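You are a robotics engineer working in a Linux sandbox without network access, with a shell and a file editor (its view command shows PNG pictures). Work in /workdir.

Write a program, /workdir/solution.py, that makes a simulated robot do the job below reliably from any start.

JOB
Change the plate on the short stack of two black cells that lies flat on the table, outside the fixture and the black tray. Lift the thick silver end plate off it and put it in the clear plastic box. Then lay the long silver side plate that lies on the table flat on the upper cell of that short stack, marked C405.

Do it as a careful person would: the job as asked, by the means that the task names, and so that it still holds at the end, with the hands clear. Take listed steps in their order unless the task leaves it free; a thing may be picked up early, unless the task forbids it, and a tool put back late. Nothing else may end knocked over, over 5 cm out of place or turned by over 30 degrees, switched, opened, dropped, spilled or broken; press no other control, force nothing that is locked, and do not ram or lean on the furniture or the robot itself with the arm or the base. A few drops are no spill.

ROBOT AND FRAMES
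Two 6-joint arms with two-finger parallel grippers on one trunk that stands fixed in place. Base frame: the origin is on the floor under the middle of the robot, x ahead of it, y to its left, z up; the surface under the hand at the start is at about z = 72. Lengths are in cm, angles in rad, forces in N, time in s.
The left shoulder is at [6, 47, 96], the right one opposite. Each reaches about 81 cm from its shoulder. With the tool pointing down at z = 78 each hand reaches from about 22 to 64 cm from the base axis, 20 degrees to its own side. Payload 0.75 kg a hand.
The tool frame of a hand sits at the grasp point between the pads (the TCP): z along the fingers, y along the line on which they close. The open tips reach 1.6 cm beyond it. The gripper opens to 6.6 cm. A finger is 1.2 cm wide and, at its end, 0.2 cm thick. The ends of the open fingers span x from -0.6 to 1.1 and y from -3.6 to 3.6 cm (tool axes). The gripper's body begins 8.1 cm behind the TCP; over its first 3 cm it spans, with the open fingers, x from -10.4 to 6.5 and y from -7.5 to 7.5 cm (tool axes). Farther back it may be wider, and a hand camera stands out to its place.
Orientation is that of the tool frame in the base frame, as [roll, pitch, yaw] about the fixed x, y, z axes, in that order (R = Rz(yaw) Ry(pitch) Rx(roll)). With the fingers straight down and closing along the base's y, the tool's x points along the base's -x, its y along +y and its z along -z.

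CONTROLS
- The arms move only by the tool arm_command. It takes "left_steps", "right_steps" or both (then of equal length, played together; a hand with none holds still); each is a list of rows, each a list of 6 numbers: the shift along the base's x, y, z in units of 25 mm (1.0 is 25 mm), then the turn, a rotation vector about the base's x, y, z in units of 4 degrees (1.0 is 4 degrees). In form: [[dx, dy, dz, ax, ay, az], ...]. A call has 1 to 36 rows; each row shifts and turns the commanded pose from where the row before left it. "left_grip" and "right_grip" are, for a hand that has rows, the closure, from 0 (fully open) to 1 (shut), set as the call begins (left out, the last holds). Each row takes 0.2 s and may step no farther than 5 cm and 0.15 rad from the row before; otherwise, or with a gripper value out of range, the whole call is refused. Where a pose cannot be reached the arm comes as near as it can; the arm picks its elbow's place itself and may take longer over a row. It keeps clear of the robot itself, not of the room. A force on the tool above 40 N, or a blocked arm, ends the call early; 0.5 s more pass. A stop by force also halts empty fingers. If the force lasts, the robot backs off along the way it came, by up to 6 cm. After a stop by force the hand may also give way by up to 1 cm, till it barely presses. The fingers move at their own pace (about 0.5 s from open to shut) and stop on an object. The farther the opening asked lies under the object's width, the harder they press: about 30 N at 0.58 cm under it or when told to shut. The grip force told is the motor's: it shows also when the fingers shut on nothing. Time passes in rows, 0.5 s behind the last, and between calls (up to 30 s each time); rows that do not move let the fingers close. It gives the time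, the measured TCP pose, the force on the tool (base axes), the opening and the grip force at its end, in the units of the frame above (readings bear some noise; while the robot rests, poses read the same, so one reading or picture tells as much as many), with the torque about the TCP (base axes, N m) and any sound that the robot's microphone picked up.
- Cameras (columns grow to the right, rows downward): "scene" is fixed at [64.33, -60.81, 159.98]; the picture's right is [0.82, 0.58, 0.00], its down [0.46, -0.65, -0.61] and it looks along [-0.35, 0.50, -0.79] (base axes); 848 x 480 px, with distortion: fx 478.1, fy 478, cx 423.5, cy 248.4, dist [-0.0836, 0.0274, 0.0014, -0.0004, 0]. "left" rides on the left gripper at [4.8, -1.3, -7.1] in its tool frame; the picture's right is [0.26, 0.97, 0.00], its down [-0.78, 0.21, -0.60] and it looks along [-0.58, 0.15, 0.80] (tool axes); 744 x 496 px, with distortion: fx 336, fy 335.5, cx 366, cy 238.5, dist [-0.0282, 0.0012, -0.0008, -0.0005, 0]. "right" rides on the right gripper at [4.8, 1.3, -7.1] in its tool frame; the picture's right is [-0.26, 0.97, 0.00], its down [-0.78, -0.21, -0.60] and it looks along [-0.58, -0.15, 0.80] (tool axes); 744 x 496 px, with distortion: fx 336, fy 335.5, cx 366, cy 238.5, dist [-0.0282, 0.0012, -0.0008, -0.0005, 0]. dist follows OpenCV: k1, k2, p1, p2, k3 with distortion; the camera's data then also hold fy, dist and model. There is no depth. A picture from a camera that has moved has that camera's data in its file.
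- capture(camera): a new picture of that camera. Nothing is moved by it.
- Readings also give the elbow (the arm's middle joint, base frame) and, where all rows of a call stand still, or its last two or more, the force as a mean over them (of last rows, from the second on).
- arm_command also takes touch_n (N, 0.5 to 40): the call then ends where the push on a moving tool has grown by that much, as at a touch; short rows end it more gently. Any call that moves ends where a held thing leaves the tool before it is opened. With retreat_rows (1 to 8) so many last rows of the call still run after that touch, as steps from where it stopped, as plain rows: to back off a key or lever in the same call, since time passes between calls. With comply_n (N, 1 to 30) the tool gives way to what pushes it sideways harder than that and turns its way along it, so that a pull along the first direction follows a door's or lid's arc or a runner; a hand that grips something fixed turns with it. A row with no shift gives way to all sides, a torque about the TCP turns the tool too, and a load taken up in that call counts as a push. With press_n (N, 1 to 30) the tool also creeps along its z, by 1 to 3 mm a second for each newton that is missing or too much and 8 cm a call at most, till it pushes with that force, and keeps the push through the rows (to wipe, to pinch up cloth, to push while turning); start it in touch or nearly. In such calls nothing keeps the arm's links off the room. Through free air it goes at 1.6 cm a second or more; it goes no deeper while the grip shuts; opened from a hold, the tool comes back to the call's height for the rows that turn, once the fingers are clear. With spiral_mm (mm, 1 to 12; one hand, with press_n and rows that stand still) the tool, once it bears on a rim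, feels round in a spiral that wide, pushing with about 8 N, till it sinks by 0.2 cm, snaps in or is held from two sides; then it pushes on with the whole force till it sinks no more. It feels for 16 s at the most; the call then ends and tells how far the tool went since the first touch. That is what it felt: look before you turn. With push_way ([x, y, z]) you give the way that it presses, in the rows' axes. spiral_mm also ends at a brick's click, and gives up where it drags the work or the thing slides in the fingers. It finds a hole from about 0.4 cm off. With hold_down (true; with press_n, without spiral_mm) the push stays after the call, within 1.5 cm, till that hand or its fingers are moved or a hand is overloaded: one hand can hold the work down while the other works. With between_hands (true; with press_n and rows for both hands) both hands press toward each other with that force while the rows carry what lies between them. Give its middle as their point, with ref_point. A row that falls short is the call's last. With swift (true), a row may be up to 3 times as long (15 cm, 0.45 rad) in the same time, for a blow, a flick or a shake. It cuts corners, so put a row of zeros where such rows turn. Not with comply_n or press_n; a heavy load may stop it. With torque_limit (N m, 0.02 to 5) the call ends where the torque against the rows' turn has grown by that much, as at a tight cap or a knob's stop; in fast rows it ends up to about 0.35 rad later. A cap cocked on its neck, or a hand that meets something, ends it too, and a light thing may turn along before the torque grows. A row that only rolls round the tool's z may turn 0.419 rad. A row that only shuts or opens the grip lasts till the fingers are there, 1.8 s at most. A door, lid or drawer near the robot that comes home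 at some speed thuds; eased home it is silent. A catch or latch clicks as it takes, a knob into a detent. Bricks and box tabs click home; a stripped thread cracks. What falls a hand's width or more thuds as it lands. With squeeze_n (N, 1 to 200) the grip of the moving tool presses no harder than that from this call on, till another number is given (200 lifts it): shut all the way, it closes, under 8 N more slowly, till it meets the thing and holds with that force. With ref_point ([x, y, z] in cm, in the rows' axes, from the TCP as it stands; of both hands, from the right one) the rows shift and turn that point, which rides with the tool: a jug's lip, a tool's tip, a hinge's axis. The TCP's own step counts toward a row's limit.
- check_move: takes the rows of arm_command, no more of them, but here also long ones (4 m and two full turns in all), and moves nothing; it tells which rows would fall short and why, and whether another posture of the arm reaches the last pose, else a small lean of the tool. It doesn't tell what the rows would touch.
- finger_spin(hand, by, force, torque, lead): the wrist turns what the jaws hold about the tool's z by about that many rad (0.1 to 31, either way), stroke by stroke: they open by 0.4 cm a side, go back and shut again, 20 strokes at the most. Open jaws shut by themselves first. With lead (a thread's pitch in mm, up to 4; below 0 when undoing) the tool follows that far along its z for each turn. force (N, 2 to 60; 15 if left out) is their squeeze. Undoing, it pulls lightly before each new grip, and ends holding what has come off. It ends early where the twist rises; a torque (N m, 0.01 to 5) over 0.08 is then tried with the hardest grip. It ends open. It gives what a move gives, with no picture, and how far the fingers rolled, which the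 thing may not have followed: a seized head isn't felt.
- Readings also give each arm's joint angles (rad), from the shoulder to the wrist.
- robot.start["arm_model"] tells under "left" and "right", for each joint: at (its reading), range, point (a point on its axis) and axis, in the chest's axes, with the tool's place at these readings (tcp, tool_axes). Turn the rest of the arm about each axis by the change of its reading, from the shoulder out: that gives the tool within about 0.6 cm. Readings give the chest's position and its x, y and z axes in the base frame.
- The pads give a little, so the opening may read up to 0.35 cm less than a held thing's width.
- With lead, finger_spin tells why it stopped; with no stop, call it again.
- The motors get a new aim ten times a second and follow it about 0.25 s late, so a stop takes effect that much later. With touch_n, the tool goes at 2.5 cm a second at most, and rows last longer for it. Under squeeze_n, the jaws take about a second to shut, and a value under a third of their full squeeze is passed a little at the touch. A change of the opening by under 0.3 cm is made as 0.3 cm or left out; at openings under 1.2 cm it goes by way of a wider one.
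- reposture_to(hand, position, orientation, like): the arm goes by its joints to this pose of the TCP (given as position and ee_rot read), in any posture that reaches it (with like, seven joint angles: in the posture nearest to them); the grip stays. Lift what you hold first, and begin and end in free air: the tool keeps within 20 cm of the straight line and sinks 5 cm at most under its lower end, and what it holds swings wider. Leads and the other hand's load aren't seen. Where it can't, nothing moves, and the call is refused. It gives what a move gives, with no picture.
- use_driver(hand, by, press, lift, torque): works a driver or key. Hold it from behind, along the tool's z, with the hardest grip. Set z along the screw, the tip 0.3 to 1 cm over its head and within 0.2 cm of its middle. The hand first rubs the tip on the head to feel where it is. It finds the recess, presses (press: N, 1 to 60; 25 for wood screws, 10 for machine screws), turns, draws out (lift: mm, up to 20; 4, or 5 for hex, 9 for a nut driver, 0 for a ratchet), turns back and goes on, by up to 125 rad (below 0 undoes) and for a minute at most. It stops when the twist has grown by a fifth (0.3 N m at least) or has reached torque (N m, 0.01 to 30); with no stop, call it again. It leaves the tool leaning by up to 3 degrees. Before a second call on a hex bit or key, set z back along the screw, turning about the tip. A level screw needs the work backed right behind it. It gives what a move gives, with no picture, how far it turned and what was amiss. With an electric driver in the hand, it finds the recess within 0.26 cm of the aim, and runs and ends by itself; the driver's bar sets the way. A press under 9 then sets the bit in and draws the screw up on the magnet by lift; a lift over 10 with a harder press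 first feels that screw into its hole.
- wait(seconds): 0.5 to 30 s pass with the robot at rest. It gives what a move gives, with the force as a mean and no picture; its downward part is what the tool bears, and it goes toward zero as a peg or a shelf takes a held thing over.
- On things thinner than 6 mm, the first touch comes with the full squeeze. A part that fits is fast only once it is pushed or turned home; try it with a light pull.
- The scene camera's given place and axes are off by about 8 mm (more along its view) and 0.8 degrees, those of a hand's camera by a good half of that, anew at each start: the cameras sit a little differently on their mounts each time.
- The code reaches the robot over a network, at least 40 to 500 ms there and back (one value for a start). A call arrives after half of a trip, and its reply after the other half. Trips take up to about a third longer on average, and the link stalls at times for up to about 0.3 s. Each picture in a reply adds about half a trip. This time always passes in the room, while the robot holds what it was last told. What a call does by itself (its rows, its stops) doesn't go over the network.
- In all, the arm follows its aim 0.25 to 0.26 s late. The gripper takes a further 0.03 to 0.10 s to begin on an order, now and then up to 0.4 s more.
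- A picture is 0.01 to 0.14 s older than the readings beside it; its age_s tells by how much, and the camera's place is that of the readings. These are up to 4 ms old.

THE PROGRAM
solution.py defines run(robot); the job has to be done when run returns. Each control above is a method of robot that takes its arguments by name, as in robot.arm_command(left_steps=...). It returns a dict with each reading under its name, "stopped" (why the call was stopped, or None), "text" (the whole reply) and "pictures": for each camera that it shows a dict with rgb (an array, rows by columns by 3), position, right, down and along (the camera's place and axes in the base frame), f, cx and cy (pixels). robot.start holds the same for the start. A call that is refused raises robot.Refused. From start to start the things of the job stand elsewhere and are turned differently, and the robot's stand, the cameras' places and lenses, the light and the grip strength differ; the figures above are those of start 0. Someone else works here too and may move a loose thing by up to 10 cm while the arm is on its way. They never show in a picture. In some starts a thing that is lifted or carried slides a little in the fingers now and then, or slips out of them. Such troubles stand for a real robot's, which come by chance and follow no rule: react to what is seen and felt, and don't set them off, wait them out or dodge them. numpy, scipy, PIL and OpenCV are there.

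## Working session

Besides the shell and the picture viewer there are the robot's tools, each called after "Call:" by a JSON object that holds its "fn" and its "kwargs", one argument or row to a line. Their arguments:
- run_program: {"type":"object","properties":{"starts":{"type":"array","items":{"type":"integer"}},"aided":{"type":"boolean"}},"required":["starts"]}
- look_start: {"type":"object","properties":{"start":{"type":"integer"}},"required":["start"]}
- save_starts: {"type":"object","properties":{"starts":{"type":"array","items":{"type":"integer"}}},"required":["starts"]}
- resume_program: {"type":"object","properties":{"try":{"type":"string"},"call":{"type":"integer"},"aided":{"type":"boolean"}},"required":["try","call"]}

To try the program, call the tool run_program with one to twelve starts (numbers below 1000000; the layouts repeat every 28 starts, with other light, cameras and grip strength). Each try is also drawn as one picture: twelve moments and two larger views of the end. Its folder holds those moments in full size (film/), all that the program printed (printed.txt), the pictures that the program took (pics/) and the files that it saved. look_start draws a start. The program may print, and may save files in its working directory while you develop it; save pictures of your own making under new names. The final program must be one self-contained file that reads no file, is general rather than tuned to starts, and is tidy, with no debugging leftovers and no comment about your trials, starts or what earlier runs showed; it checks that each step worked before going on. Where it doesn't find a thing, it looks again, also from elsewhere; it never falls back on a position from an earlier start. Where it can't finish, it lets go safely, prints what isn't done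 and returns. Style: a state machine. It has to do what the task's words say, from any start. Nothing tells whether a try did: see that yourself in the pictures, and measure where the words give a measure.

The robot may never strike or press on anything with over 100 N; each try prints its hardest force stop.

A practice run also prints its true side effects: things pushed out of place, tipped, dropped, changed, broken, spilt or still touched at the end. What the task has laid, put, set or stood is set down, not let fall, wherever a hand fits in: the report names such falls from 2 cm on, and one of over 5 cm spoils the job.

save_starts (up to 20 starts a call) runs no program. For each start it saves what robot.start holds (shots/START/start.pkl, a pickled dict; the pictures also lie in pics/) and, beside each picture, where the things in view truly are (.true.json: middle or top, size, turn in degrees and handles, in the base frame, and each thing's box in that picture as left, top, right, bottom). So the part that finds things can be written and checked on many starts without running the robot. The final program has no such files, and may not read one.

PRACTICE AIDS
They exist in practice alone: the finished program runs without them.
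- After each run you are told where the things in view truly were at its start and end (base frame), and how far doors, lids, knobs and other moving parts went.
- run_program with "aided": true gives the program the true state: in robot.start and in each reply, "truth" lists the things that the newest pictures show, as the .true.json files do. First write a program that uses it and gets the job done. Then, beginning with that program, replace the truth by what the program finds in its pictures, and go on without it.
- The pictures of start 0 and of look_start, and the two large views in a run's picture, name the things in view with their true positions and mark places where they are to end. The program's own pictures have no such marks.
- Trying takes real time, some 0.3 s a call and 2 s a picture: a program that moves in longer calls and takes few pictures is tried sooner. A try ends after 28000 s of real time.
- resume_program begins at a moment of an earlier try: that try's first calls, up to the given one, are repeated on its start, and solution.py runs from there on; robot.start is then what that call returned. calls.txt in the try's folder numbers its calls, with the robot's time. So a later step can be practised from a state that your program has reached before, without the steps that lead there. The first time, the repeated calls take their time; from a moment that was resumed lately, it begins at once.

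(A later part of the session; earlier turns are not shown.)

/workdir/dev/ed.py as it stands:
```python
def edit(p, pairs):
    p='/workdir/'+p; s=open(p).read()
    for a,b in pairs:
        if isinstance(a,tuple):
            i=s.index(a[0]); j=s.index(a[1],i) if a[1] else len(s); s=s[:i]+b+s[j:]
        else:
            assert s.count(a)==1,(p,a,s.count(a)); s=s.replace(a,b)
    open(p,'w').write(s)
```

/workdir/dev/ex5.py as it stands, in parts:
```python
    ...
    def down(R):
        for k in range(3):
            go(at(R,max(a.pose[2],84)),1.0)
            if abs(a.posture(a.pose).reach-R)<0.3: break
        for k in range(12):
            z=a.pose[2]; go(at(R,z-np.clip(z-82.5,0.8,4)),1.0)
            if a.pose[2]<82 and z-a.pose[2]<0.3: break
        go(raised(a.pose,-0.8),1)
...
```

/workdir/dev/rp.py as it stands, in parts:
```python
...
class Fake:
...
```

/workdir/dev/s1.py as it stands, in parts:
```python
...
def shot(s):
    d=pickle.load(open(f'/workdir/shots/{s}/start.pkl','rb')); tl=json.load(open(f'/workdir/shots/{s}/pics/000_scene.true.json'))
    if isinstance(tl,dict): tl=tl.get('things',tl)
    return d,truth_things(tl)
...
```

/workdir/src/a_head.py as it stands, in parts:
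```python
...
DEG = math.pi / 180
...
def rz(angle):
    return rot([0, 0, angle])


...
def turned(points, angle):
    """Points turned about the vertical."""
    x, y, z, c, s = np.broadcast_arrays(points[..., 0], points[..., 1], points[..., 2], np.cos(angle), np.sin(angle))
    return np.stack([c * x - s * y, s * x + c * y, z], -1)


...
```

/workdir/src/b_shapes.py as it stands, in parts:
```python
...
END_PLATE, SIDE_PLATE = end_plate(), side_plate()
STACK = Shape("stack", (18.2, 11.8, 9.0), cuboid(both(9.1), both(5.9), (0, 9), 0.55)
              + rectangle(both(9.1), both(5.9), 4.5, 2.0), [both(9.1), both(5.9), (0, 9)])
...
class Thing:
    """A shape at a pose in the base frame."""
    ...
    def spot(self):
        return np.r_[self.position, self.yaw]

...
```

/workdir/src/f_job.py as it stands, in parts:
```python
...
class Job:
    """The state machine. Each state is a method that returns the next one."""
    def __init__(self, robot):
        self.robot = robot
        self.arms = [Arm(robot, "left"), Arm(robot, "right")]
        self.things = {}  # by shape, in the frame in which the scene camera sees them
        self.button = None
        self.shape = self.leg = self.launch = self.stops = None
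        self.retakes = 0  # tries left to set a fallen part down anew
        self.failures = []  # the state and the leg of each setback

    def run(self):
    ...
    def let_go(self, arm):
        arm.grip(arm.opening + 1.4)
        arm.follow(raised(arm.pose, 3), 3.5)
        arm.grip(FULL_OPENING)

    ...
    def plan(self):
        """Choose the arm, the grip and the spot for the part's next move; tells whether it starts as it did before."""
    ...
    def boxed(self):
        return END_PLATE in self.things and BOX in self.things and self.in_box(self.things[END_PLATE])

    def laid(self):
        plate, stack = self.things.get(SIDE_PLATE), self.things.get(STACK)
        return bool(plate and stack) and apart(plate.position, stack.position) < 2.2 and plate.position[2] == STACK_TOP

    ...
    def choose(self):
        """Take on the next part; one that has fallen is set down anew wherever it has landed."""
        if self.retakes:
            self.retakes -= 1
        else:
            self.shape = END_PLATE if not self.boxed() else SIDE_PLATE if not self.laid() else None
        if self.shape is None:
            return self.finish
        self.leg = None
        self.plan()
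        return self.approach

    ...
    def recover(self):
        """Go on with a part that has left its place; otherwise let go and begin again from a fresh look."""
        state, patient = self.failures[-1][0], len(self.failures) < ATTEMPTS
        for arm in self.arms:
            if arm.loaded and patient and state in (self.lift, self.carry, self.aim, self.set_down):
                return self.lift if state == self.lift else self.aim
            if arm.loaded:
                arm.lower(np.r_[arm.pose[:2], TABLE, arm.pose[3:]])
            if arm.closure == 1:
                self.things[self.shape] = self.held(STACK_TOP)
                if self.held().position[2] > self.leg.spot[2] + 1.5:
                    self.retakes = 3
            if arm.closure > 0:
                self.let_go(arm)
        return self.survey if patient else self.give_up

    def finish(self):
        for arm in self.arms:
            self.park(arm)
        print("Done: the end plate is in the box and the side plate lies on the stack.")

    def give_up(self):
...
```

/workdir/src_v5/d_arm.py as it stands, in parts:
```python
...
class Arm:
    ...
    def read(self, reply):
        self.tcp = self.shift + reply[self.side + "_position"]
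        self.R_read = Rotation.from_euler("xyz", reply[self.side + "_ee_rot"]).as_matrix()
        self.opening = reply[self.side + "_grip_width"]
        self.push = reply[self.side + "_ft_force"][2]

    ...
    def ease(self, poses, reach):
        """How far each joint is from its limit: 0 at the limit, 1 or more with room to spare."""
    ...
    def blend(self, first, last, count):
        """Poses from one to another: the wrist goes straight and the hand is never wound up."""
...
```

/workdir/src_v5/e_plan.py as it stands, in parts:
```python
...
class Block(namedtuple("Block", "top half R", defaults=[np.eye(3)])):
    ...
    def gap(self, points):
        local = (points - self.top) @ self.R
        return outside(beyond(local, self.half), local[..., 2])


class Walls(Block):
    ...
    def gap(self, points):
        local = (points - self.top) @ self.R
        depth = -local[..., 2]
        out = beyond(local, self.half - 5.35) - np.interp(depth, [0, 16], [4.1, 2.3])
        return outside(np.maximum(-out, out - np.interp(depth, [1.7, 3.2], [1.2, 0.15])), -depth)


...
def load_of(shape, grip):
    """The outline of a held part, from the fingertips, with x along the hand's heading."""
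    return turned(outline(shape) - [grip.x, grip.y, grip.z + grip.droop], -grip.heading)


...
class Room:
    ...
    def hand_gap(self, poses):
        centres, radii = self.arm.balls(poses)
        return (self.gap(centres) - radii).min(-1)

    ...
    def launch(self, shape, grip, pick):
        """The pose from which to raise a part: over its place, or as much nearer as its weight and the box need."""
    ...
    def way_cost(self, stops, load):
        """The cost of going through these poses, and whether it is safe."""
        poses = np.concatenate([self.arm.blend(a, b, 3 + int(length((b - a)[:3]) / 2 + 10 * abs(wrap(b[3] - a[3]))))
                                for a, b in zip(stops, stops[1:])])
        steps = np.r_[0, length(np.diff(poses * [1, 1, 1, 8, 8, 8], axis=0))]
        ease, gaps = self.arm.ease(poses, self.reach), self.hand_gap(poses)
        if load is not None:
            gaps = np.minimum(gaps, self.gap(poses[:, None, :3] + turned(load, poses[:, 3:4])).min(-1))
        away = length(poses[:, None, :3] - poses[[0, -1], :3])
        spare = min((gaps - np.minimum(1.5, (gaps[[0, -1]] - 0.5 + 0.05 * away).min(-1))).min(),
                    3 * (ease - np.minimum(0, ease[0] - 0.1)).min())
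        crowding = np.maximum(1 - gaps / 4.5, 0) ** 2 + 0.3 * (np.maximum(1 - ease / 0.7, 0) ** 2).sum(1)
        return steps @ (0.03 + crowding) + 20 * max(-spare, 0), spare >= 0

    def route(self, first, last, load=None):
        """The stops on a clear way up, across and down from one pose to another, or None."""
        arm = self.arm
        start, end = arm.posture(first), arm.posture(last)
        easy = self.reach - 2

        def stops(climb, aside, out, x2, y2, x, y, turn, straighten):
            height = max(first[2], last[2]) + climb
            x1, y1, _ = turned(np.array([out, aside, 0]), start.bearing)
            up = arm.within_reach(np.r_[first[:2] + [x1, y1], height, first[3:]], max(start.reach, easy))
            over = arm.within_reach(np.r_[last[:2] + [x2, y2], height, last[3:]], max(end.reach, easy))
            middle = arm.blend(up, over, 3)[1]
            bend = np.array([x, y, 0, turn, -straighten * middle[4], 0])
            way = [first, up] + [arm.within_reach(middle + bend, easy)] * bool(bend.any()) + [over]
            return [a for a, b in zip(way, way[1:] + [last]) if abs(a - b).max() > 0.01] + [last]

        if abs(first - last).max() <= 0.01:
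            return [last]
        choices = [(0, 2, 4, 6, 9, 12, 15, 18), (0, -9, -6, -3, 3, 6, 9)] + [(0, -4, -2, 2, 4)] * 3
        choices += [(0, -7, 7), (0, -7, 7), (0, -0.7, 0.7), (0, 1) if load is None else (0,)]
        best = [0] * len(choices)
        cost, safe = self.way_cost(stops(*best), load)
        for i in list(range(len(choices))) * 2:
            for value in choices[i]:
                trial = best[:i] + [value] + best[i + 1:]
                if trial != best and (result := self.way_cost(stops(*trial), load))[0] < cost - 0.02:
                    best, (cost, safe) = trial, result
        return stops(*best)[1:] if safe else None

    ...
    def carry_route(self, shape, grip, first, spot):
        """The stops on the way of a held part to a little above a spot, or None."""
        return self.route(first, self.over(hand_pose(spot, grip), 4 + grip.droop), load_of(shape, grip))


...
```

```bash
cd /workdir; cp -r src src_v6; cat > /tmp/e1.py <<'EOF'
exec(open('/workdir/dev/ed.py').read())
edit('src/f_job.py',[
("        self.retakes = 0  # tries left to set a fallen part down anew\n",
 "        self.fallen = set()  # the shapes that have fallen from the hand and haven't been set down since\n"),
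(('''        """Take on the next part; one that has fallen''','''        if self.shape is None:'''),
 '''        self.shape = END_PLATE if not self.boxed() else SIDE_PLATE if not self.laid() else None
'''),
("        self.retakes = 0\n        self.let_go(self.leg.arm)\n","        self.fallen.discard(self.shape)\n        self.let_go(self.leg.arm)\n"),
("                    self.retakes = 3\n","                    self.fallen.add(self.shape)\n"),
('''        print("Done: the end plate is in the box and the side plate lies on the stack.")
''','''        print("The end plate is in the box and the side plate lies on the stack.")
        for shape in self.fallen:
            print(f"Not done as asked: the {shape.name} slipped and fell into its place instead of being set down.")
'''),
])
EOF
python3 /tmp/e1.py; ./build.sh; (time python3 dev/p1.py side_plate > /tmp/p1_side_before.txt) 2>&1 | grep real; cat /tmp/p1_side_before.txt | cut -c1-260
```

```text
1509 solution.py
real	1m45.576s
 0 [53. -8.] | l c3.0 g(1.6,-5.3) l45 sw0 sl(0,0,0) h-92>-15 s[-0.5  0.5  9. ] gap[2.3 2.3] r[36.2 35.6 55.5] z93 2.7s
 1 [58. -3.] | l c3.5 g(0.4,-5.3) l0 sw0 sl(0,0,0) h130>90 s[-28.  11.   0.] gap[2.8 2.8] r[51.9 51.9 47.8] z86 | r c0.5 g(0.4,-5.3) l40 sw-0 sl(0,0,0) h90>5 s[0. 0. 9.] gap[2.4 2.4] r[51.8 51.6 54.7] z88 5.0s
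 2 [58. -3.] | l c2.2 g(-1.6,5.3) l45 sw0 sl(0,0,0) h21>-10 s[0.  0.5 9. ] gap[2.3 2.3] r[43.2 42.8 55.5] z89 2.1s
 3 [58.  2.] | l c3.6 g(-0.4,5.3) l0 sw0 sl(0,0,0) h-2>-150 s[ 0. 26.  0.] gap[2.8 2.8] r[49.8 49.7 50.6] z89 | l c0.6 g(0.4,5.3) l45 sw0 sl(0,0,0) h30>-5 s[0. 0. 9.] gap[2.3 2.3] r[43.6 43.2 54.3] z88 4.6s
 4 [53. -3.] | l c0.8 g(0.4,5.3) l45 sw0 sl(0,0,0) h3>-5 s[0. 0. 9.] gap[2.3 2.3] r[44.  43.7 54.8] z88 2.2s
 5 [58. -3.] | l c2.2 g(1.6,-5.3) l45 sw0 sl(0,0,0) h77>-10 s[0.  0.5 9. ] gap[2.3 2.3] r[44.5 44.1 55.5] z89 2.8s
 6 [58. -8.] | l c4.7 g(0.4,-5.3) l0 sw0 sl(0,0,0) h-122>105 s[-24.  20.   0.] gap[2.8 2.8] r[39.7 39.6 46.1] z89 | r c1.7 g(-1.6,5.3) l45 sw0 sl(0,0,0) h105>5 s[ 0.  -0.5  9. ] gap[2.3 2.3] r[50.6 50.2 55.2] z87 5.0s
 7 [53. -8.] | l c3.7 g(-0.4,-5.3) l0 sw0 sl(0,0,0) h-53>-60 s[-19.  20.   0.] gap[2.8 2.8] r[47.5 47.5 47.2] z77 | r c0.6 g(0.4,5.3) l40 sw0 sl(1,1,-10) h120>5 s[0. 0. 9.] gap[2.4 2.4] r[54.6 54.4 54.9] z86 4.0s
 8 [53. -8.] | l c3.7 g(-0.4,5.3) l0 sw0 sl(0,-1,20) h-43>-60 s[-19.  20.   0.] gap[2.8 2.8] r[48.7 51.  45.7] z77 | r c0.6 g(0.4,5.3) l40 sw0 sl(1,1,-10) h120>5 s[0. 0. 9.] gap[2.4 2.4] r[54.6 54.4 54.9] z86 4.3s
 9 [53. -3.] | l c3.8 g(-0.4,5.3) l0 sw0 sl(2,0,0) h-27>90 s[-23.  19.   0.] gap[2.8 2.8] r[36.2 37.7 41.8] z89 | l c0.8 g(0.4,5.3) l45 sw0 sl(0,0,0) h-90>-5 s[0. 0. 9.] gap[2.3 2.3] r[34.7 34.3 54.8] z95 4.4s
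10 [53. -3.] | l c0.8 g(-0.4,-5.3) l45 sw0 sl(0,0,0) h9>-5 s[0. 0. 9.] gap[2.3 2.3] r[37.1 36.7 54.8] z88 2.4s
11 [48. -3.] | l c3.2 g(0.4,-5.3) l0 sw0 sl(0,1,-10) h-49>-150 s[ 6. 27.  0.] gap[2.8 2.8] r[40.5 38.7 48.2] z83 | l c0.2 g(-0.4,-5.3) l35 sw0 sl(0,0,0) h30>0 s[0. 0. 9.] gap[2.6 2.6] r[43.3 43.1 54.4] z88 8.0s
12 [53. -3.] | l c3.6 g(-0.4,5.3) l25 sw0 sl(0,0,-10) h21>90 s[-23.  15.   0.] gap[2.8 2.8] r[52.7 51.  52.1] z81 | r c0.4 g(-0.4,5.3) l40 sw0 sl(0,0,0) h90>0 s[0. 0. 9.] gap[2.4 2.4] r[55.1 54.9 51.7] z88 4.8s
13 [58. -8.] | l c4.7 g(0.4,5.3) l0 sw0 sl(-1,-3,0) h91>30 s[-16.  12.   0.] gap[2.8 2.8] r[53.4 54.  51.2] z86 | r c1.7 g(-1.6,5.3) l45 sw0 sl(0,0,0) h30>5 s[ 0.  -0.5  9. ] gap[2.3 2.3] r[51.9 51.5 55.2] z87 5.0s
14 [48. -3.] | l c0.2 g(-0.4,-5.3) l35 sw0 sl(1,0,10) h-130>0 s[0. 0. 9.] gap[2.6 2.6] r[45.2 44.  54.4] z88 3.1s
15 [53. -3.] | l c0.8 g(0.4,5.3) l45 sw0 sl(0,0,0) h-73>-5 s[0. 0. 9.] gap[2.3 2.3] r[40.  39.7 54.8] z95 2.6s
16 [58. -3.] | l c2.2 g(-1.6,5.3) l45 sw0 sl(0,0,10) h91>-10 s[0.  0.5 9. ] gap[2.3 2.3] r[47.7 49.8 55.5] z89 2.8s
17 [53. -3.] | l c3.8 g(0.4,5.3) l0 sw0 sl(0,0,0) h87>0 s[-3. 27.  0.] gap[2.8 2.8] r[52.6 52.6 48.7] z86 | l c0.8 g(0.4,5.3) l45 sw0 sl(0,0,0) h0>-5 s[0. 0. 9.] gap[2.3 2.3] r[35.6 35.2 54.8] z88 4.9s
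18 [53. -3.] | l c0.8 g(-0.4,-5.3) l45 sw0 sl(0,0,0) h69>-5 s[0. 0. 9.] gap[2.3 2.3] r[45.  44.7 54.8] z88 2.6s
19 [58.  2.] | l c1.9 g(1.6,-5.3) l45 sw0 sl(0,0,10) h-1>0 s[0. 0. 9.] gap[2.3 2.3] r[42.1 42.1 53.5] z89 2.4s
20 [53. -3.] | l c3.8 g(0.4,-5.3) l0 sw0 sl(0,-2,20) h-27>-135 s[ 5. 23.  0.] gap[2.8 2.8] r[44.3 46.9 53.2] z86 | l c0.8 g(-0.4,-5.3) l45 sw0 sl(0,0,0) h45>-5 s[0. 0. 9.] gap[2.3 2.3] r[51.3 51.  54.8] z88 4.4s
21 [53. -8.] | l c3.0 g(2.6,-5.3) l45 sw-0 sl(2,-3,20) h-173>-10 s[-0.5  0.5  9. ] gap[2.3 2.3] r[54.4 54.2 55.4] z87 2.7s
22 [58. -8.] | l c3.7 g(0.4,5.3) l40 sw0 sl(-1,0,10) h-1>15 s[-20.  12.   0.] gap[2.4 2.4] r[53.7 53.1 45.6] z79 | r c0.5 g(0.4,-5.3) l35 sw0 sl(0,0,0) h15>-5 s[0.  0.5 9. ] gap[2.6 2.6] r[48.8 48.6 53.6] z86 5.0s
23 [53. -8.] | l c3.1 g(0.4,-5.3) l0 sw0 sl(1,0,0) h-174>-165 s[-15.  16.   0.] gap[2.7 2.8] r[37.5 38.2 45.2] z79 | r c0.1 g(-0.4,5.3) l25 sw0 sl(-1,-4,0) h15>0 s[0. 0. 9.] gap[2.7 2.8] r[54.4 50.4 51.9] z86 4.8s
24 [58. -3.] | l c3.9 g(0.4,5.3) l45 sw0 sl(0,-2,0) h-56>-15 s[-0.5  0.5  9. ] gap[2.3 2.3] r[51.4 51.5 56.5] z88 2.2s
25 [58.  2.] | l c0.6 g(-0.4,-5.3) l45 sw0 sl(0,0,0) h-145>-5 s[0. 0. 9.] gap[2.3 2.3] r[53.5 53.2 54.3] z95 3.0s
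26 [53. -8.] | l c2.9 g(-2.6,5.3) l45 sw0 sl(0,0,0) h13>-10 s[0.  0.5 9. ] gap[2.3 2.3] r[39.7 39.2 55.7] z87 2.3s
27 [48. -3.] | l c3.2 g(0.4,5.3) l0 sw0 sl(0,0,0) h-82>15 s[ 6. 23.  0.] gap[2.5 2.8] r[33.  32.9 52.5] z81 | l c0.2 g(0.4,5.3) l35 sw0 sl(0,0,0) h15>0 s[0. 0. 9.] gap[2.6 2.6] r[43.9 43.7 54.4] z88 4.7s
```

```bash
cd /workdir; grep -n "met something" -B25 -A14 runs/032_start46/diag.txt | cut -c1-220
```

```text
41-    #11 box q0.47 s0.93 err [-1.2  0.9 -0.4] -1
42-    #11 side plate q0.68 s1.00 err [-0.7  1.  -0.2] -0
43-[choose] call 54 t 111
44-    plan right c0.4 carry grip [0.5 0. ] pick [48.1  1.3 81.5] [71. 30. -0.] place [ 36.3 -23.6  72.9] [179.  30.   0.] reach [55.1 46.7]
45-[approach] call 54 t 111
46-    #12 end plate q0.54 s1.00 err [-1.   0.9 -0.4] 0
47-    #13 end plate q0.57 s0.97 err [ 0.3 -0.7 -0.7] 2
48-    shift [-1.6  2.2  0.7] twist [ 2.7 -1.9  0.7] 
49-[hover] call 58 t 119
50-    #14 end plate q0.58 s0.51 err [-1.2  1.6 -0.1] -0
51-    shift [-1.4  2.   0.8] twist [ 2.1 -2.2  0.6] 
52-[grasp] call 61 t 130
53-    lowered: off [-0.1  0.2  0.4] [-0.1  0.6  0.3]
54-    shut 0.58
55-    #15 end plate q0.50 s0.61 err [-1.   1.3 -0.1] -1
56-    route ['[ 36.3 -23.6  77.3] [179.  30.   0.]'] 3 from [41.3  1.4 83.4] [46. 30.  0.] R 50.2
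57-[lift] call 69 t 142
58-[carry] call 71 t 149
59-[aim] call 76 t 166
60-    shift [-1.2  2.6  0.8] twist [ 2.1 -2.2  0.6] 
61-    load q0.47 err [-1.2  2.2  1.5] -1 true tilt 1
62-    #16 box q0.54 s0.78 err [-1.2  0.9 -0.4] -1
63-    route ['[ 36.3 -23.6  77.3] [180.  30.   0.]'] 2 from [ 36.6 -23.1  95.3] [179.  30.   0.] R 49.9
64-[set_down] call 77 t 166
65-    lowered: off [0.1 0.  1.9] [-0.  -0.  -0.3]
66:Setback: the end plate met something on the way down.
67-[recover] call 83 t 175
68-[aim] call 83 t 175
69-    load q0.31 err [-1.1  2.4  2.2] -1 true tilt 2
70-    #17 box q0.57 s0.57 err [-1.3  0.9 -0.3] -1
71-    route ['[ 36.3 -23.8  77.3] [180.  30.   0.]'] 2 from [ 35.9 -23.8  80.7] [179.  32.   1.] R 46.3
72-[set_down] call 84 t 175
73-    lowered: off [0.3 0.1 1.2] [ 0.1 -0.3 -0.3]
74-[survey] call 94 t 191
75-    #18 end plate q0.37 s0.98 err [-1.3  0.6 -1.1] -1
76-    #18 stack q0.75 s0.94 err [-1.   0.8 -0.2] -1
77-    #18 box q0.49 s0.84 err [-1.2  0.8 -0.3] -1
78-    #18 side plate q0.68 s1.00 err [-0.8  1.  -0.3] -0
79-[choose] call 97 t 198
80-    plan left c0.5 carry grip [-0.4 -5.3] pick [42.6 19.1 72.2] [-111.   40.    0.] place [52.9  3.3 81.2] [-6. 40.  0.] reach [45.3 54.7]
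```

```bash
cd /workdir; cat > /tmp/q1.py <<'EOF'
import sys
exec(open('/workdir/dev/p1.py').read().split("if __name__=='__main__':\n  which")[0])
for s in (0,9,15,25,18,2):
    d,T=shot(s); job=Job(Fake(d)); job.things=dict(T); job.button=T[STACK].position+[-2.9,49.8,8]
    job.shape=SIDE_PLATE; del job.things[END_PLATE]
    for k in range(3):
        job.leg=None; job.plan(); l=job.leg
        room=job.room(l.arm,job.shape); la=room.launch(job.shape,l.grip,l.pick)
        rt=room.carry_route(job.shape,l.grip,la,l.spot); load=load_of(job.shape,l.grip)
        stops=[la]+rt
        print(s,[np.r_[q[:3],q[3]/DEG].round().tolist() for q in stops], 'cost %.1f'%room.way_cost(stops,load)[0])
        for a,b in zip(stops,stops[1:]):
            poses=l.arm.blend(a,b,9)
            print('     hand',room.hand_gap(poses).round(1),'load',room.gap(poses[:, None, :3] + turned(load, poses[:, 3:4])).min(-1).round(1),'ease',l.arm.ease(poses,room.reach).min(-1).round(1), l.arm.ease(poses,room.reach).argmin(-1))
        job.things[SIDE_PLATE]=Thing(SIDE_PLATE,l.spot[:3],rz(l.spot[3]))
        if job.laid(): break
EOF
python3 /tmp/q1.py
```

```text
0 [[39.0, 23.0, 75.0, -92.0], [40.0, 16.0, 93.0, -92.0], [52.0, 2.0, 93.0, 345.0], [52.0, -2.0, 87.0, 345.0]] cost 1.7
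     hand [ 2.5  3.9  5.9  8.  10.2 12.3 14.2 16.2 18.3] load [ 1.5  3.7  4.2  4.9  6.4  7.5  8.3  9.6 10.6] ease [2.2 2.6 2.7 2.7 2.8 2.9 3.  3.1 3.2] [6 3 3 3 3 3 3 3 3]
     hand [18.3 20.1 19.4 17.4 16.  15.1 14.5 14.1 13.9] load [10.6 10.  10.   7.7  6.   6.1  8.1  7.6  6.1] ease [3.2 2.5 1.7 1.1 0.7 0.6 1.  1.4 0.9] [3 3 3 3 3 3 3 0 0]
     hand [13.9 13.1 12.3 11.5 10.8 10.   9.3  8.5  7.8] load [6.1 6.1 6.1 6.1 6.1 6.1 5.5 4.8 4. ] ease [0.9 0.9 0.9 0.8 0.8 0.7 0.6 0.6 0.5] [0 0 0 0 0 0 0 0 0]
9 [[35.0, 25.0, 74.0, -27.0], [40.0, 25.0, 89.0, -27.0], [35.0, 18.0, 89.0, 450.0], [35.0, 16.0, 77.0, 450.0]] cost 1.6
     hand [ 4.8  6.6  8.4 10.2 12.  13.8 15.4 16.6 17.9] load [1.5 3.3 4.3 4.9 5.5 6.2 6.8 7.9 9.2] ease [1.9 2.2 2.5 2.8 3.1 3.4 3.3 3.1 2.9] [3 3 3 3 3 3 0 0 0]
     hand [17.9 18.3 18.9 19.3 18.4 17.4 16.4 15.5 14.8] load [9.2 7.5 6.4 4.8 4.5 4.5 4.6 5.2 7.2] ease [2.9 2.9 3.  3.  3.  3.1 3.1 3.1 2.9] [0 0 0 0 0 0 0 0 6]
     hand [14.8 14.  13.4 12.8 12.2 11.3 10.3  8.8  7.3] load [7.2 6.4 5.8 5.6 5.6 5.6 5.6 5.5 4. ] ease [2.9 2.9 2.8 2.8 2.8 2.8 2.8 2.7 2.7] [6 6 6 6 6 6 6 6 3]
9 [[35.0, 16.0, 74.0, -90.0], [39.0, 14.0, 95.0, -90.0], [53.0, 4.0, 95.0, -5.0], [54.0, 2.0, 86.0, -5.0]] cost 1.7
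     hand [ 4.3  6.8  9.4 11.3 12.9 14.8 16.8 18.4 20.1] load [1.5 4.1 6.5 6.9 7.3 8.3 9.6 9.6 9.7] ease [1.9 2.  2.  2.1 2.2 2.4 2.6 2.8 3. ] [6 3 3 3 3 3 3 3 3]
     hand [20.1 18.8 17.4 16.4 15.9 15.8 15.8 15.8 15.7] load [ 9.7 10.   7.5  6.3  5.9  6.8  8.   8.   7.1] ease [3.  2.2 1.5 1.  0.8 1.  1.5 1.1 0.7] [3 3 3 3 3 3 0 0 0]
     hand [15.7 14.6 13.5 12.4 11.3 10.1  9.   7.9  6.8] load [7.1 7.  6.8 6.3 5.8 5.4 5.4 5.1 4. ] ease [0.7 0.7 0.7 0.7 0.7 0.7 0.7 0.7 0.7] [0 0 0 0 0 0 0 0 0]
15 [[48.0, 22.0, 74.0, -73.0], [44.0, 23.0, 95.0, -73.0], [55.0, 5.0, 95.0, -5.0], [54.0, 2.0, 86.0, -5.0]] cost 2.5
     hand [ 4.3  6.4  7.5  9.2 11.2 12.8 14.6 16.5 18.6] load [ 1.5  2.7  3.   3.7  4.8  6.8  9.2 11.5 14. ] ease [1.9 1.9 1.9 2.  2.1 2.2 2.3 2.5 2.7] [3 3 3 3 3 3 3 3 3]
     hand [18.6 20.4 21.1 19.3 17.9 16.9 16.2 15.9 15.8] load [14.  13.  13.  12.  11.4  8.9  7.   5.6  4.8] ease [2.7 1.9 1.2 0.7 0.6 0.9 1.5 1.2 0.7] [3 3 3 3 3 3 3 0 0]
     hand [15.8 14.6 13.5 12.4 11.3 10.1  9.   7.9  6.8] load [4.8 5.  5.1 5.3 5.5 5.6 5.8 5.1 4. ] ease [0.7 0.7 0.7 0.7 0.7 0.7 0.7 0.7 0.7] [0 0 0 0 0 0 0 0 0]
25 [[44.0, 22.0, 74.0, -145.0], [44.0, 22.0, 95.0, -145.0], [56.0, 8.0, 95.0, -75.0], [58.0, 8.0, 95.0, 355.0], [59.0, 7.0, 86.0, 355.0]] cost 2.0
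     hand [ 4.3  6.8  9.4 12.  13.3 14.6 16.3 18.1 20.1] load [ 1.5  4.1  4.8  5.9  7.3  7.8  9.  10.7 12.7] ease [1.1 1.1 1.1 1.1 1.1 1.1 1.  0.9 0.8] [0 0 0 0 0 0 0 0 0]
     hand [20.1 18.8 17.8 17.1 16.7 16.4 16.2 16.  15.8] load [12.7 13.3 14.5 13.8 12.5 10.9  9.6  8.   7.1] ease [0.8 0.8 0.8 0.8 0.8 0.8 0.8 0.8 0.8] [0 0 0 0 0 0 0 0 0]
     hand [15.8 15.8 15.8 15.8 15.8 15.8 15.8 15.8 15.8] load [7.1 6.4 6.2 6.4 7.5 7.8 7.  6.8 7.3] ease [0.8 0.8 0.9 0.9 0.9 0.9 0.9 0.8 0.8] [0 0 0 0 0 0 0 0 0]
     hand [15.8 14.6 13.5 12.4 11.3 10.1  9.   7.9  6.8] load [7.3 7.1 7.  6.8 6.7 6.5 6.2 5.1 4. ] ease [0.8 0.8 0.8 0.8 0.8 0.8 0.8 0.8 0.8] [0 0 0 0 0 0 0 0 0]
18 [[34.0, 22.0, 74.0, 69.0], [35.0, 21.0, 88.0, 69.0], [54.0, 2.0, 88.0, 355.0], [54.0, 2.0, 86.0, 355.0]] cost 1.5
     hand [ 4.3  5.3  5.5  6.1  7.   8.1  9.3 10.7 11.9] load [1.5 3.2 4.9 5.3 5.1 5.1 5.5 6.4 7.5] ease [1.6 1.7 1.8 1.9 2.  2.2 2.3 2.4 2.3] [6 6 6 6 6 6 6 6 0]
     hand [11.9 12.1 12.4 11.3 10.3  9.6  8.9  8.8  8.8] load [7.5 6.5 6.2 6.  6.  6.  6.  6.  5.3] ease [2.3 2.1 1.9 1.7 1.5 1.3 1.1 0.9 0.7] [0 0 0 0 0 0 0 0 0]
     hand [8.8 8.5 8.3 8.  7.8 7.5 7.3 7.  6.8] load [5.3 5.3 5.3 5.2 5.  4.8 4.5 4.2 4. ] ease [0.7 0.7 0.7 0.7 0.7 0.7 0.7 0.7 0.7] [0 0 0 0 0 0 0 0 0]
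2 [[46.0, 19.0, 75.0, 21.0], [47.0, 18.0, 89.0, 21.0], [55.0, 5.0, 89.0, -10.0], [57.0, 3.0, 87.0, -10.0]] cost 1.2
     hand [ 5.3  7.   8.6 10.3 11.1 11.9 12.6 13.4 14.5] load [1.5 3.2 4.9 4.9 4.7 4.6 5.  5.9 7.1] ease [2.7 2.8 2.9 2.9 3.  2.9 2.8 2.7 2.6] [3 3 3 3 0 0 0 0 0]
     hand [14.5 13.4 12.5 11.6 11.  10.4 10.   9.8  9.8] load [7.1 6.4 6.  6.  6.  6.  6.  6.  6. ] ease [2.6 2.4 2.2 2.  1.8 1.6 1.4 1.2 1. ] [0 0 0 0 0 0 0 0 0]
     hand [9.8 9.5 9.3 9.  8.8 8.5 8.3 8.  7.8] load [6.  5.8 5.5 5.2 5.  4.8 4.5 4.2 4. ] ease [1.  1.  0.9 0.8 0.8 0.7 0.6 0.6 0.5] [0 0 0 0 0 0 0 0 0]
```

```bash
cd /workdir; cat > /tmp/e2.py <<'EOF'
exec(open('/workdir/dev/ed.py').read())
edit('src/e_plan.py',[
('''        """The cost of going through these poses, and whether it is safe."""''','''        """The cost of going through these poses, and whether it is safe; a load is best carried low."""'''),
('''        return steps @ (0.03 + crowding) + 20''','''        height = 0 if load is None else np.maximum(poses[:, 2] - poses[[0, -1], 2].max(), 0)
        return steps @ (0.03 + 0.004 * height + crowding) + 20'''),
])
EOF
python3 /tmp/e2.py; ./build.sh; python3 /tmp/q1.py | cut -c1-150; (python3 dev/p1.py side_plate > /tmp/p1_side_after.txt &  python3 dev/p1.py end_plate > /tmp/p1_end_after.txt; wait); grep -c NONE /tmp/p1_side_after.txt /tmp/p1_end_after.txt; paste <(grep -o ' z[0-9]* [0-9.]*s$' /tmp/p1_side_before.txt) <(grep -o ' z[0-9]* [0-9.]*s$' /tmp/p1_side_after.txt) <(grep -o ' z[0-9]* [0-9.]*s$' /tmp/p1_end_after.txt)
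```

```text
1510 solution.py
0 [[39.0, 23.0, 75.0, -92.0], [41.0, 13.0, 91.0, -92.0], [54.0, 2.0, 91.0, 345.0], [52.0, -2.0, 87.0, 345.0]] cost 2.2
     hand [ 2.5  3.9  5.8  7.9 10.1 12.3 14.5 16.8 19.1] load [1.5 3.4 4.  4.6 5.7 5.3 5.9 7.2 8.8] ease [2.2 2.6 2.6 2.6 2.7 2.7 2.8 2.9 2.9] [6 3 3 
     hand [19.1 18.3 16.1 14.5 13.4 12.7 12.3 12.  11.9] load [8.8 8.  7.5 5.1 3.8 5.3 7.9 5.7 4.1] ease [2.9 2.2 1.6 1.  0.6 0.6 1.  1.2 0.8] [3 3 3 
     hand [11.9 11.3 10.8 10.3  9.8  9.3  8.8  8.3  7.8] load [4.1 4.3 4.6 4.8 5.1 5.3 5.  4.5 4. ] ease [0.8 0.8 0.7 0.7 0.7 0.6 0.6 0.6 0.5] [0 0 0 
9 [[35.0, 25.0, 74.0, -27.0], [39.0, 22.0, 89.0, -27.0], [37.0, 20.0, 89.0, 450.0], [35.0, 16.0, 77.0, 450.0]] cost 3.0
     hand [ 4.8  6.6  8.4 10.2 12.  13.8 15.6 17.4 19.3] load [1.5 3.3 3.8 4.2 4.6 5.  5.5 6.4 7.7] ease [1.9 2.2 2.5 2.8 3.1 3.4 3.3 3.1 2.9] [3 3 3 
     hand [19.3 19.3 19.  18.9 18.4 17.9 17.3 16.8 16.5] load [7.7 6.5 5.8 4.7 4.5 4.5 4.8 6.2 8.8] ease [2.9 2.9 2.9 3.  3.  3.  3.1 3.1 3.1] [0 0 0 
     hand [16.5 15.6 14.8 14.  13.  11.8 10.3  8.8  7.3] load [8.8 7.9 7.3 6.8 6.6 6.3 6.1 5.5 4. ] ease [3.1 3.2 3.1 3.  3.  2.9 2.8 2.8 2.7] [0 6 6 
9 [[35.0, 16.0, 74.0, -90.0], [39.0, 14.0, 95.0, -90.0], [50.0, 4.0, 95.0, -5.0], [54.0, 2.0, 86.0, -5.0]] cost 2.8
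     hand [ 4.3  6.8  9.4 11.3 12.9 14.8 16.8 18.4 20.1] load [1.5 4.1 6.5 6.9 7.3 8.3 9.6 9.6 9.7] ease [1.9 2.  2.  2.1 2.2 2.4 2.6 2.8 3. ] [6 3 3 
     hand [20.1 18.9 17.6 16.5 16.  15.8 15.8 15.8 14.3] load [ 9.7 10.   7.6  6.4  6.   6.4  7.6  8.6  8.8] ease [3.  2.2 1.5 0.9 0.7 0.9 1.5 1.5 1.1
     hand [14.3 14.5 13.5 12.4 11.3 10.1  9.   7.9  6.8] load [8.8 7.9 7.1 6.4 5.9 5.6 5.5 5.1 4. ] ease [1.1 1.1 1.1 1.  1.  0.9 0.8 0.8 0.7] [0 0 0 
15 [[48.0, 22.0, 74.0, -73.0], [48.0, 22.0, 90.0, -73.0], [54.0, 5.0, 90.0, -39.0], [56.0, 5.0, 90.0, -5.0], [54.0, 2.0, 86.0, -5.0]] cost 3.1
     hand [ 4.3  6.2  7.1  8.2  9.5 11.  12.5 13.7 15. ] load [1.5 2.7 2.7 3.1 3.2 3.8 5.2 6.8 8.6] ease [1.9 1.9 1.9 2.  2.  2.1 2.2 2.3 2.5] [3 3 3 
     hand [15.  16.9 17.8 16.  14.3 12.9 11.8 11.1 10.8] load [8.6 8.  8.  8.  8.  6.5 5.5 5.3 5.1] ease [2.5 2.  1.6 1.2 0.8 0.6 0.4 0.4 0.6] [3 3 3 
     hand [10.8 10.8 10.8 10.8 10.8 10.8 10.8 10.8 10.8] load [5.1 6.1 6.7 6.2 5.5 4.9 4.5 4.2 4.1] ease [0.6 0.8 1.  1.2 1.2 1.1 1.  0.8 0.7] [3 3 3 
     hand [10.8 10.3  9.8  9.3  8.8  8.3  7.8  7.3  6.8] load [4.1 4.3 4.6 4.8 5.1 5.3 5.  4.5 4. ] ease [0.7 0.7 0.7 0.7 0.7 0.7 0.7 0.7 0.7] [0 0 0 
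25 [[44.0, 22.0, 74.0, -145.0], [46.0, 24.0, 86.0, -145.0], [58.0, 8.0, 86.0, -75.0], [59.0, 7.0, 86.0, 355.0]] cost 1.9
     hand [ 4.3  5.7  7.1  8.6 10.  11.5 12.9 14.3 15.8] load [1.5 2.9 4.1 3.8 3.9 4.5 5.4 6.6 7.2] ease [1.1 1.  1.  1.  1.  1.  0.9 0.9 0.8] [0 0 0 
     hand [15.8 13.7 11.9 10.4  9.3  8.5  7.9  7.3  7. ] load [7.2 8.7 7.9 5.1 4.  4.  4.  4.  4. ] ease [0.8 0.8 0.8 0.9 0.9 0.9 0.8 0.8 0.8] [0 0 0 
     hand [7.  6.8 6.8 6.8 6.8 6.8 6.8 6.8 6.8] load [4.  4.  3.7 4.  4.  4.  4.  4.  4. ] ease [0.8 0.9 0.9 0.9 0.8 0.8 0.9 0.8 0.8] [0 0 0 0 3 3 0 0
18 [[34.0, 22.0, 74.0, 69.0], [35.0, 21.0, 86.0, 69.0], [40.0, 13.0, 86.0, 32.0], [54.0, 2.0, 86.0, 355.0]] cost 1.6
     hand [ 4.3  5.3  5.4  5.8  6.5  7.3  8.3  9.4 10.5] load [1.5 2.9 4.4 5.3 5.1 5.  5.  5.3 6.1] ease [1.6 1.7 1.8 1.9 2.  2.1 2.2 2.3 2.4] [6 6 6 
     hand [10.5 10.9 11.2 11.  10.7 10.4 10.1  9.8  9.6] load [6.1 5.9 5.8 5.6 5.2 5.2 4.5 4.2 4.1] ease [2.4 2.4 2.4 2.3 2.3 2.3 2.3 2.3 2.3] [0 0 0 
     hand [9.6 8.7 7.8 7.2 6.9 6.8 6.8 6.8 6.8] load [4.1 4.  4.  4.  4.  4.  4.  4.  4. ] ease [2.3 2.1 1.9 1.7 1.5 1.3 1.1 0.9 0.7] [0 0 0 0 0 0 0 0
2 [[46.0, 19.0, 75.0, 21.0], [47.0, 18.0, 87.0, 21.0], [57.0, 3.0, 87.0, -10.0]] cost 1.3
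     hand [ 5.3  6.7  8.1  9.6 10.5 11.2 11.7 12.3 13.1] load [1.5 2.9 4.4 4.9 4.7 4.5 4.4 4.8 5.6] ease [2.7 2.8 2.8 2.9 3.  2.9 2.9 2.8 2.7] [3 3 3 
     hand [13.1 11.7 10.5  9.6  8.7  8.1  7.8  7.8  7.8] load [5.6 4.5 4.  4.  4.  4.  4.  4.  4. ] ease [2.7 2.4 2.2 1.9 1.6 1.3 1.1 0.8 0.5] [0 0 0 
/tmp/p1_side_after.txt:0
/tmp/p1_end_after.txt:0
 z93 2.7s	 z91 2.5s	 z95 1.0s
 z88 5.0s	 z86 5.3s	 z95 1.6s
 z89 2.1s	 z87 2.2s	 z95 1.4s
 z88 4.6s	 z86 4.5s	 z92 4.5s
 z88 2.2s	 z86 2.2s	 z95 1.5s
 z89 2.8s	 z87 2.7s	 z92 1.3s
 z87 5.0s	 z87 5.6s	 z95 1.3s
 z86 4.0s	 z86 4.3s	 z95 1.0s
 z86 4.3s	 z86 4.8s	 z95 1.0s
 z95 4.4s	 z95 4.3s	 z95 1.4s
 z88 2.4s	 z86 2.3s	 z95 1.4s
 z88 8.0s	 z88 8.2s	 z95 1.5s
 z88 4.8s	 z86 5.0s	 z95 2.0s
 z87 5.0s	 z87 4.8s	 z95 1.6s
 z88 3.1s	 z86 2.8s	 z95 1.6s
 z95 2.6s	 z90 2.7s	 z95 1.7s
 z89 2.8s	 z87 2.7s	 z95 1.3s
 z88 4.9s	 z86 4.9s	 z95 1.9s
 z88 2.6s	 z86 2.6s	 z95 1.4s
 z89 2.4s	 z87 2.1s	 z92 4.2s
 z88 4.4s	 z86 4.1s	 z95 1.7s
 z87 2.7s	 z93 2.5s	 z95 1.0s
 z86 5.0s	 z86 4.5s	 z95 1.9s
 z86 4.8s	 z86 4.9s	 z95 1.3s
 z88 2.2s	 z86 2.3s	 z95 6.1s
 z95 3.0s	 z86 2.8s	 z95 3.4s
 z87 2.3s	 z87 2.2s	 z95 1.0s
 z88 4.7s	 z95 4.6s	 z95 1.6s
```

```bash
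cd /workdir; grep -h "load q" runs/03[0-2]_start*/diag.txt | grep -o "true tilt [0-9]*" | sort | uniq -c | sort -k4 -n; sed -i 's/for s in (0,9,15,25,18,2)/for s in (21,27,9)/' /tmp/q1.py; python3 /tmp/q1.py | cut -c1-150
```

```text
      9 true tilt 1
     23 true tilt 2
     16 true tilt 3
     19 true tilt 4
      7 true tilt 5
     12 true tilt 6
      3 true tilt 7
      8 true tilt 8
      1 true tilt 9
      2 true tilt 10
21 [[42.0, 17.0, 76.0, -153.0], [42.0, 20.0, 93.0, -153.0], [55.0, 8.0, 93.0, -82.0], [53.0, 2.0, 93.0, 350.0], [51.0, -2.0, 87.0, 350.0]] cost 6.1
     hand [ 5.8  8.  10.1 12.  13.2 14.6 15.8 17.  18.4] load [1.5 1.8 1.5 2.5 2.5 2.7 4.1 5.9 7.9] ease [0.9 0.9 1.  1.  1.  1.  0.9 0.9 0.8] [0 0 0 
     hand [18.4 19.2 20.  19.1 17.8 16.6 15.3 14.3 13.5] load [ 7.9  8.3  9.2 10.8 10.5 10.  10.  10.   8.4] ease [0.8 0.8 0.8 0.8 0.8 0.8 0.8 0.8 0.8
     hand [13.5 13.7 14.4 15.3 15.  14.7 14.5 14.4 14.4] load [8.4 6.  5.4 6.5 6.  4.6 3.8 3.7 4.3] ease [0.8 0.9 1.  1.  1.  1.  0.9 0.8 0.7] [0 0 0 
     hand [14.4 13.6 12.8 12.  11.3 10.5  9.8  9.   8.3] load [4.3 4.5 4.8 5.  5.3 5.5 5.5 4.8 4. ] ease [0.7 0.7 0.7 0.7 0.6 0.6 0.6 0.6 0.5] [0 0 0 
27 [[36.0, 34.0, 74.0, -82.0], [36.0, 34.0, 77.0, -82.0], [51.0, 25.0, 77.0, 15.0], [53.0, 25.0, 77.0, 15.0]] cost 1.7
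     hand [3.3 3.5 3.7 4.  4.2 4.4 4.6 4.8 4.9] load [1.5 1.8 2.1 2.4 2.8 3.1 3.4 3.7 4. ] ease [1.5 1.5 1.6 1.6 1.6 1.7 1.7 1.8 1.8] [3 3 3 3 3 3 3 3
     hand [4.9 5.2 5.5 5.9 6.4 7.  7.3 7.3 7.3] load [4.  3.4 3.4 4.  4.  4.  4.  4.  4. ] ease [1.8 2.  2.2 2.5 2.7 2.9 2.4 2.  1.6] [3 3 3 3 3 0 0 0
     hand [7.3 7.3 7.3 7.3 7.3 7.3 7.3 7.3 7.3] load [4. 4. 4. 4. 4. 4. 4. 4. 4.] ease [1.6 1.5 1.5 1.4 1.4 1.3 1.3 1.2 1.2] [0 0 0 0 0 0 0 0 0]
27 [[53.0, 25.0, 74.0, 15.0], [46.0, 23.0, 95.0, 15.0], [51.0, 7.0, 95.0, 0.0], [48.0, 2.0, 86.0, 0.0]] cost 2.6
     hand [ 4.6  7.1  9.7 12.3 14.8 17.  18.6 19.2 19.9] load [1.5 4.1 4.1 4.1 4.4 4.8 5.3 5.9 6.6] ease [1.4 1.5 1.7 1.9 2.2 2.4 2.7 3.  3. ] [3 3 3 
     hand [19.9 18.7 17.7 16.9 16.3 15.8 15.3 14.8 14.4] load [6.6 6.  5.6 5.3 5.1 4.8 4.6 4.5 4.3] ease [3.  2.8 2.5 2.2 1.9 1.6 1.3 1.  0.7] [0 0 0 
     hand [14.4 14.6 13.8 12.7 11.6 10.5  9.3  8.2  7.1] load [4.3 4.6 4.9 5.1 5.4 5.7 6.  5.1 4. ] ease [0.7 0.8 0.8 0.8 0.8 0.8 0.8 0.8 0.7] [0 0 0 
9 [[35.0, 25.0, 74.0, -27.0], [39.0, 22.0, 89.0, -27.0], [37.0, 20.0, 89.0, 450.0], [35.0, 16.0, 77.0, 450.0]] cost 3.0
     hand [ 4.8  6.6  8.4 10.2 12.  13.8 15.6 17.4 19.3] load [1.5 3.3 3.8 4.2 4.6 5.  5.5 6.4 7.7] ease [1.9 2.2 2.5 2.8 3.1 3.4 3.3 3.1 2.9] [3 3 3 
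     hand [19.3 19.3 19.  18.9 18.4 17.9 17.3 16.8 16.5] load [7.7 6.5 5.8 4.7 4.5 4.5 4.8 6.2 8.8] ease [2.9 2.9 2.9 3.  3.  3.  3.1 3.1 3.1] [0 0 0 
     hand [16.5 15.6 14.8 14.  13.  11.8 10.3  8.8  7.3] load [8.8 7.9 7.3 6.8 6.6 6.3 6.1 5.5 4. ] ease [3.1 3.2 3.1 3.  3.  2.9 2.8 2.8 2.7] [0 6 6 
9 [[35.0, 16.0, 74.0, -90.0], [39.0, 14.0, 95.0, -90.0], [50.0, 4.0, 95.0, -5.0], [54.0, 2.0, 86.0, -5.0]] cost 2.8
     hand [ 4.3  6.8  9.4 11.3 12.9 14.8 16.8 18.4 20.1] load [1.5 4.1 6.5 6.9 7.3 8.3 9.6 9.6 9.7] ease [1.9 2.  2.  2.1 2.2 2.4 2.6 2.8 3. ] [6 3 3 
     hand [20.1 18.9 17.6 16.5 16.  15.8 15.8 15.8 14.3] load [ 9.7 10.   7.6  6.4  6.   6.4  7.6  8.6  8.8] ease [3.  2.2 1.5 0.9 0.7 0.9 1.5 1.5 1.1
     hand [14.3 14.5 13.5 12.4 11.3 10.1  9.   7.9  6.8] load [8.8 7.9 7.1 6.4 5.9 5.6 5.5 5.1 4. ] ease [1.1 1.1 1.1 1.  1.  0.9 0.8 0.8 0.7] [0 0 0 
```

```bash
cd /workdir; sed -i 's/for i in list(range(len(choices))) \* 2:/for i in list(range(len(choices))) * 3:/' src/e_plan.py; ./build.sh; python3 /tmp/q1.py | grep -v hand; sed -i 's/0.004 \* height/0.007 * height/' src/e_plan.py; ./build.sh; python3 /tmp/q1.py | grep -v hand
```

```text
1510 solution.py
21 [[42.0, 17.0, 76.0, -153.0], [42.0, 17.0, 87.0, -153.0], [55.0, 7.0, 87.0, -82.0], [51.0, 2.0, 87.0, 350.0], [51.0, -2.0, 87.0, 350.0]] cost 4.5
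27 [[36.0, 34.0, 74.0, -82.0], [36.0, 34.0, 77.0, -82.0], [51.0, 25.0, 77.0, 15.0], [53.0, 25.0, 77.0, 15.0]] cost 1.7
27 [[53.0, 25.0, 74.0, 15.0], [46.0, 23.0, 86.0, 15.0], [48.0, 4.0, 86.0, 0.0], [48.0, 2.0, 86.0, 0.0]] cost 1.4
9 [[35.0, 25.0, 74.0, -27.0], [39.0, 22.0, 89.0, -27.0], [37.0, 20.0, 89.0, 450.0], [35.0, 16.0, 77.0, 450.0]] cost 3.0
9 [[35.0, 16.0, 74.0, -90.0], [39.0, 14.0, 95.0, -90.0], [50.0, 4.0, 95.0, -5.0], [54.0, 2.0, 86.0, -5.0]] cost 2.8
1510 solution.py
21 [[42.0, 17.0, 76.0, -153.0], [42.0, 17.0, 87.0, -153.0], [55.0, 6.0, 87.0, -81.0], [53.0, 0.0, 87.0, 350.0], [51.0, -2.0, 87.0, 350.0]] cost 4.5
27 [[36.0, 34.0, 74.0, -82.0], [36.0, 34.0, 77.0, -82.0], [51.0, 25.0, 77.0, 15.0], [53.0, 25.0, 77.0, 15.0]] cost 1.7
27 [[53.0, 25.0, 74.0, 15.0], [46.0, 23.0, 86.0, 15.0], [46.0, 6.0, 86.0, 0.0], [48.0, 2.0, 86.0, 0.0]] cost 1.4
9 [[35.0, 25.0, 74.0, -27.0], [39.0, 22.0, 89.0, -27.0], [37.0, 20.0, 89.0, 450.0], [35.0, 16.0, 77.0, 450.0]] cost 4.0
9 [[35.0, 16.0, 74.0, -90.0], [40.0, 16.0, 92.0, -90.0], [54.0, 4.0, 92.0, -5.0], [54.0, 2.0, 86.0, -5.0]] cost 2.9
```

```bash
cd /workdir; sed -i 's/0.007 \* height/0.006 * height/' src/e_plan.py; ./build.sh; (python3 dev/p1.py side_plate > /tmp/p1_side_after.txt &  python3 dev/p1.py end_plate > /tmp/p1_end_after.txt; wait); grep -c NONE /tmp/p1_side_after.txt /tmp/p1_end_after.txt; paste <(grep -o ' z[0-9]* [0-9.]*s$' /tmp/p1_side_before.txt) <(grep -o ' z[0-9]* [0-9.]*s$' /tmp/p1_side_after.txt) <(grep -o ' z[0-9]* [0-9.]*s$' /tmp/p1_end_after.txt)
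```

```text
1510 solution.py
/tmp/p1_side_after.txt:0
/tmp/p1_end_after.txt:0
 z93 2.7s	 z89 3.1s	 z95 1.4s
 z88 5.0s	 z86 6.0s	 z95 2.2s
 z89 2.1s	 z87 2.8s	 z95 1.9s
 z88 4.6s	 z86 5.4s	 z92 5.3s
 z88 2.2s	 z86 2.6s	 z95 2.0s
 z89 2.8s	 z87 3.1s	 z92 1.9s
 z87 5.0s	 z87 5.5s	 z95 1.8s
 z86 4.0s	 z86 4.7s	 z95 1.3s
 z86 4.3s	 z86 4.5s	 z95 1.4s
 z95 4.4s	 z92 4.8s	 z95 2.0s
 z88 2.4s	 z86 2.6s	 z95 1.9s
 z88 8.0s	 z86 9.2s	 z95 2.0s
 z88 4.8s	 z86 5.2s	 z95 2.7s
 z87 5.0s	 z87 5.0s	 z95 2.0s
 z88 3.1s	 z86 3.0s	 z95 1.8s
 z95 2.6s	 z92 2.6s	 z95 1.8s
 z89 2.8s	 z87 2.7s	 z92 1.7s
 z88 4.9s	 z86 5.1s	 z95 2.2s
 z88 2.6s	 z86 3.0s	 z95 1.8s
 z89 2.4s	 z87 2.6s	 z92 5.2s
 z88 4.4s	 z86 4.8s	 z95 2.0s
 z87 2.7s	 z87 3.0s	 z95 1.3s
 z86 5.0s	 z86 5.7s	 z95 2.3s
 z86 4.8s	 z86 5.7s	 z95 1.6s
 z88 2.2s	 z86 2.7s	 z95 6.0s
 z95 3.0s	 z86 3.4s	 z95 3.8s
 z87 2.3s	 z87 2.5s	 z95 1.3s
 z88 4.7s	 z86 5.5s	 z95 1.7s
```

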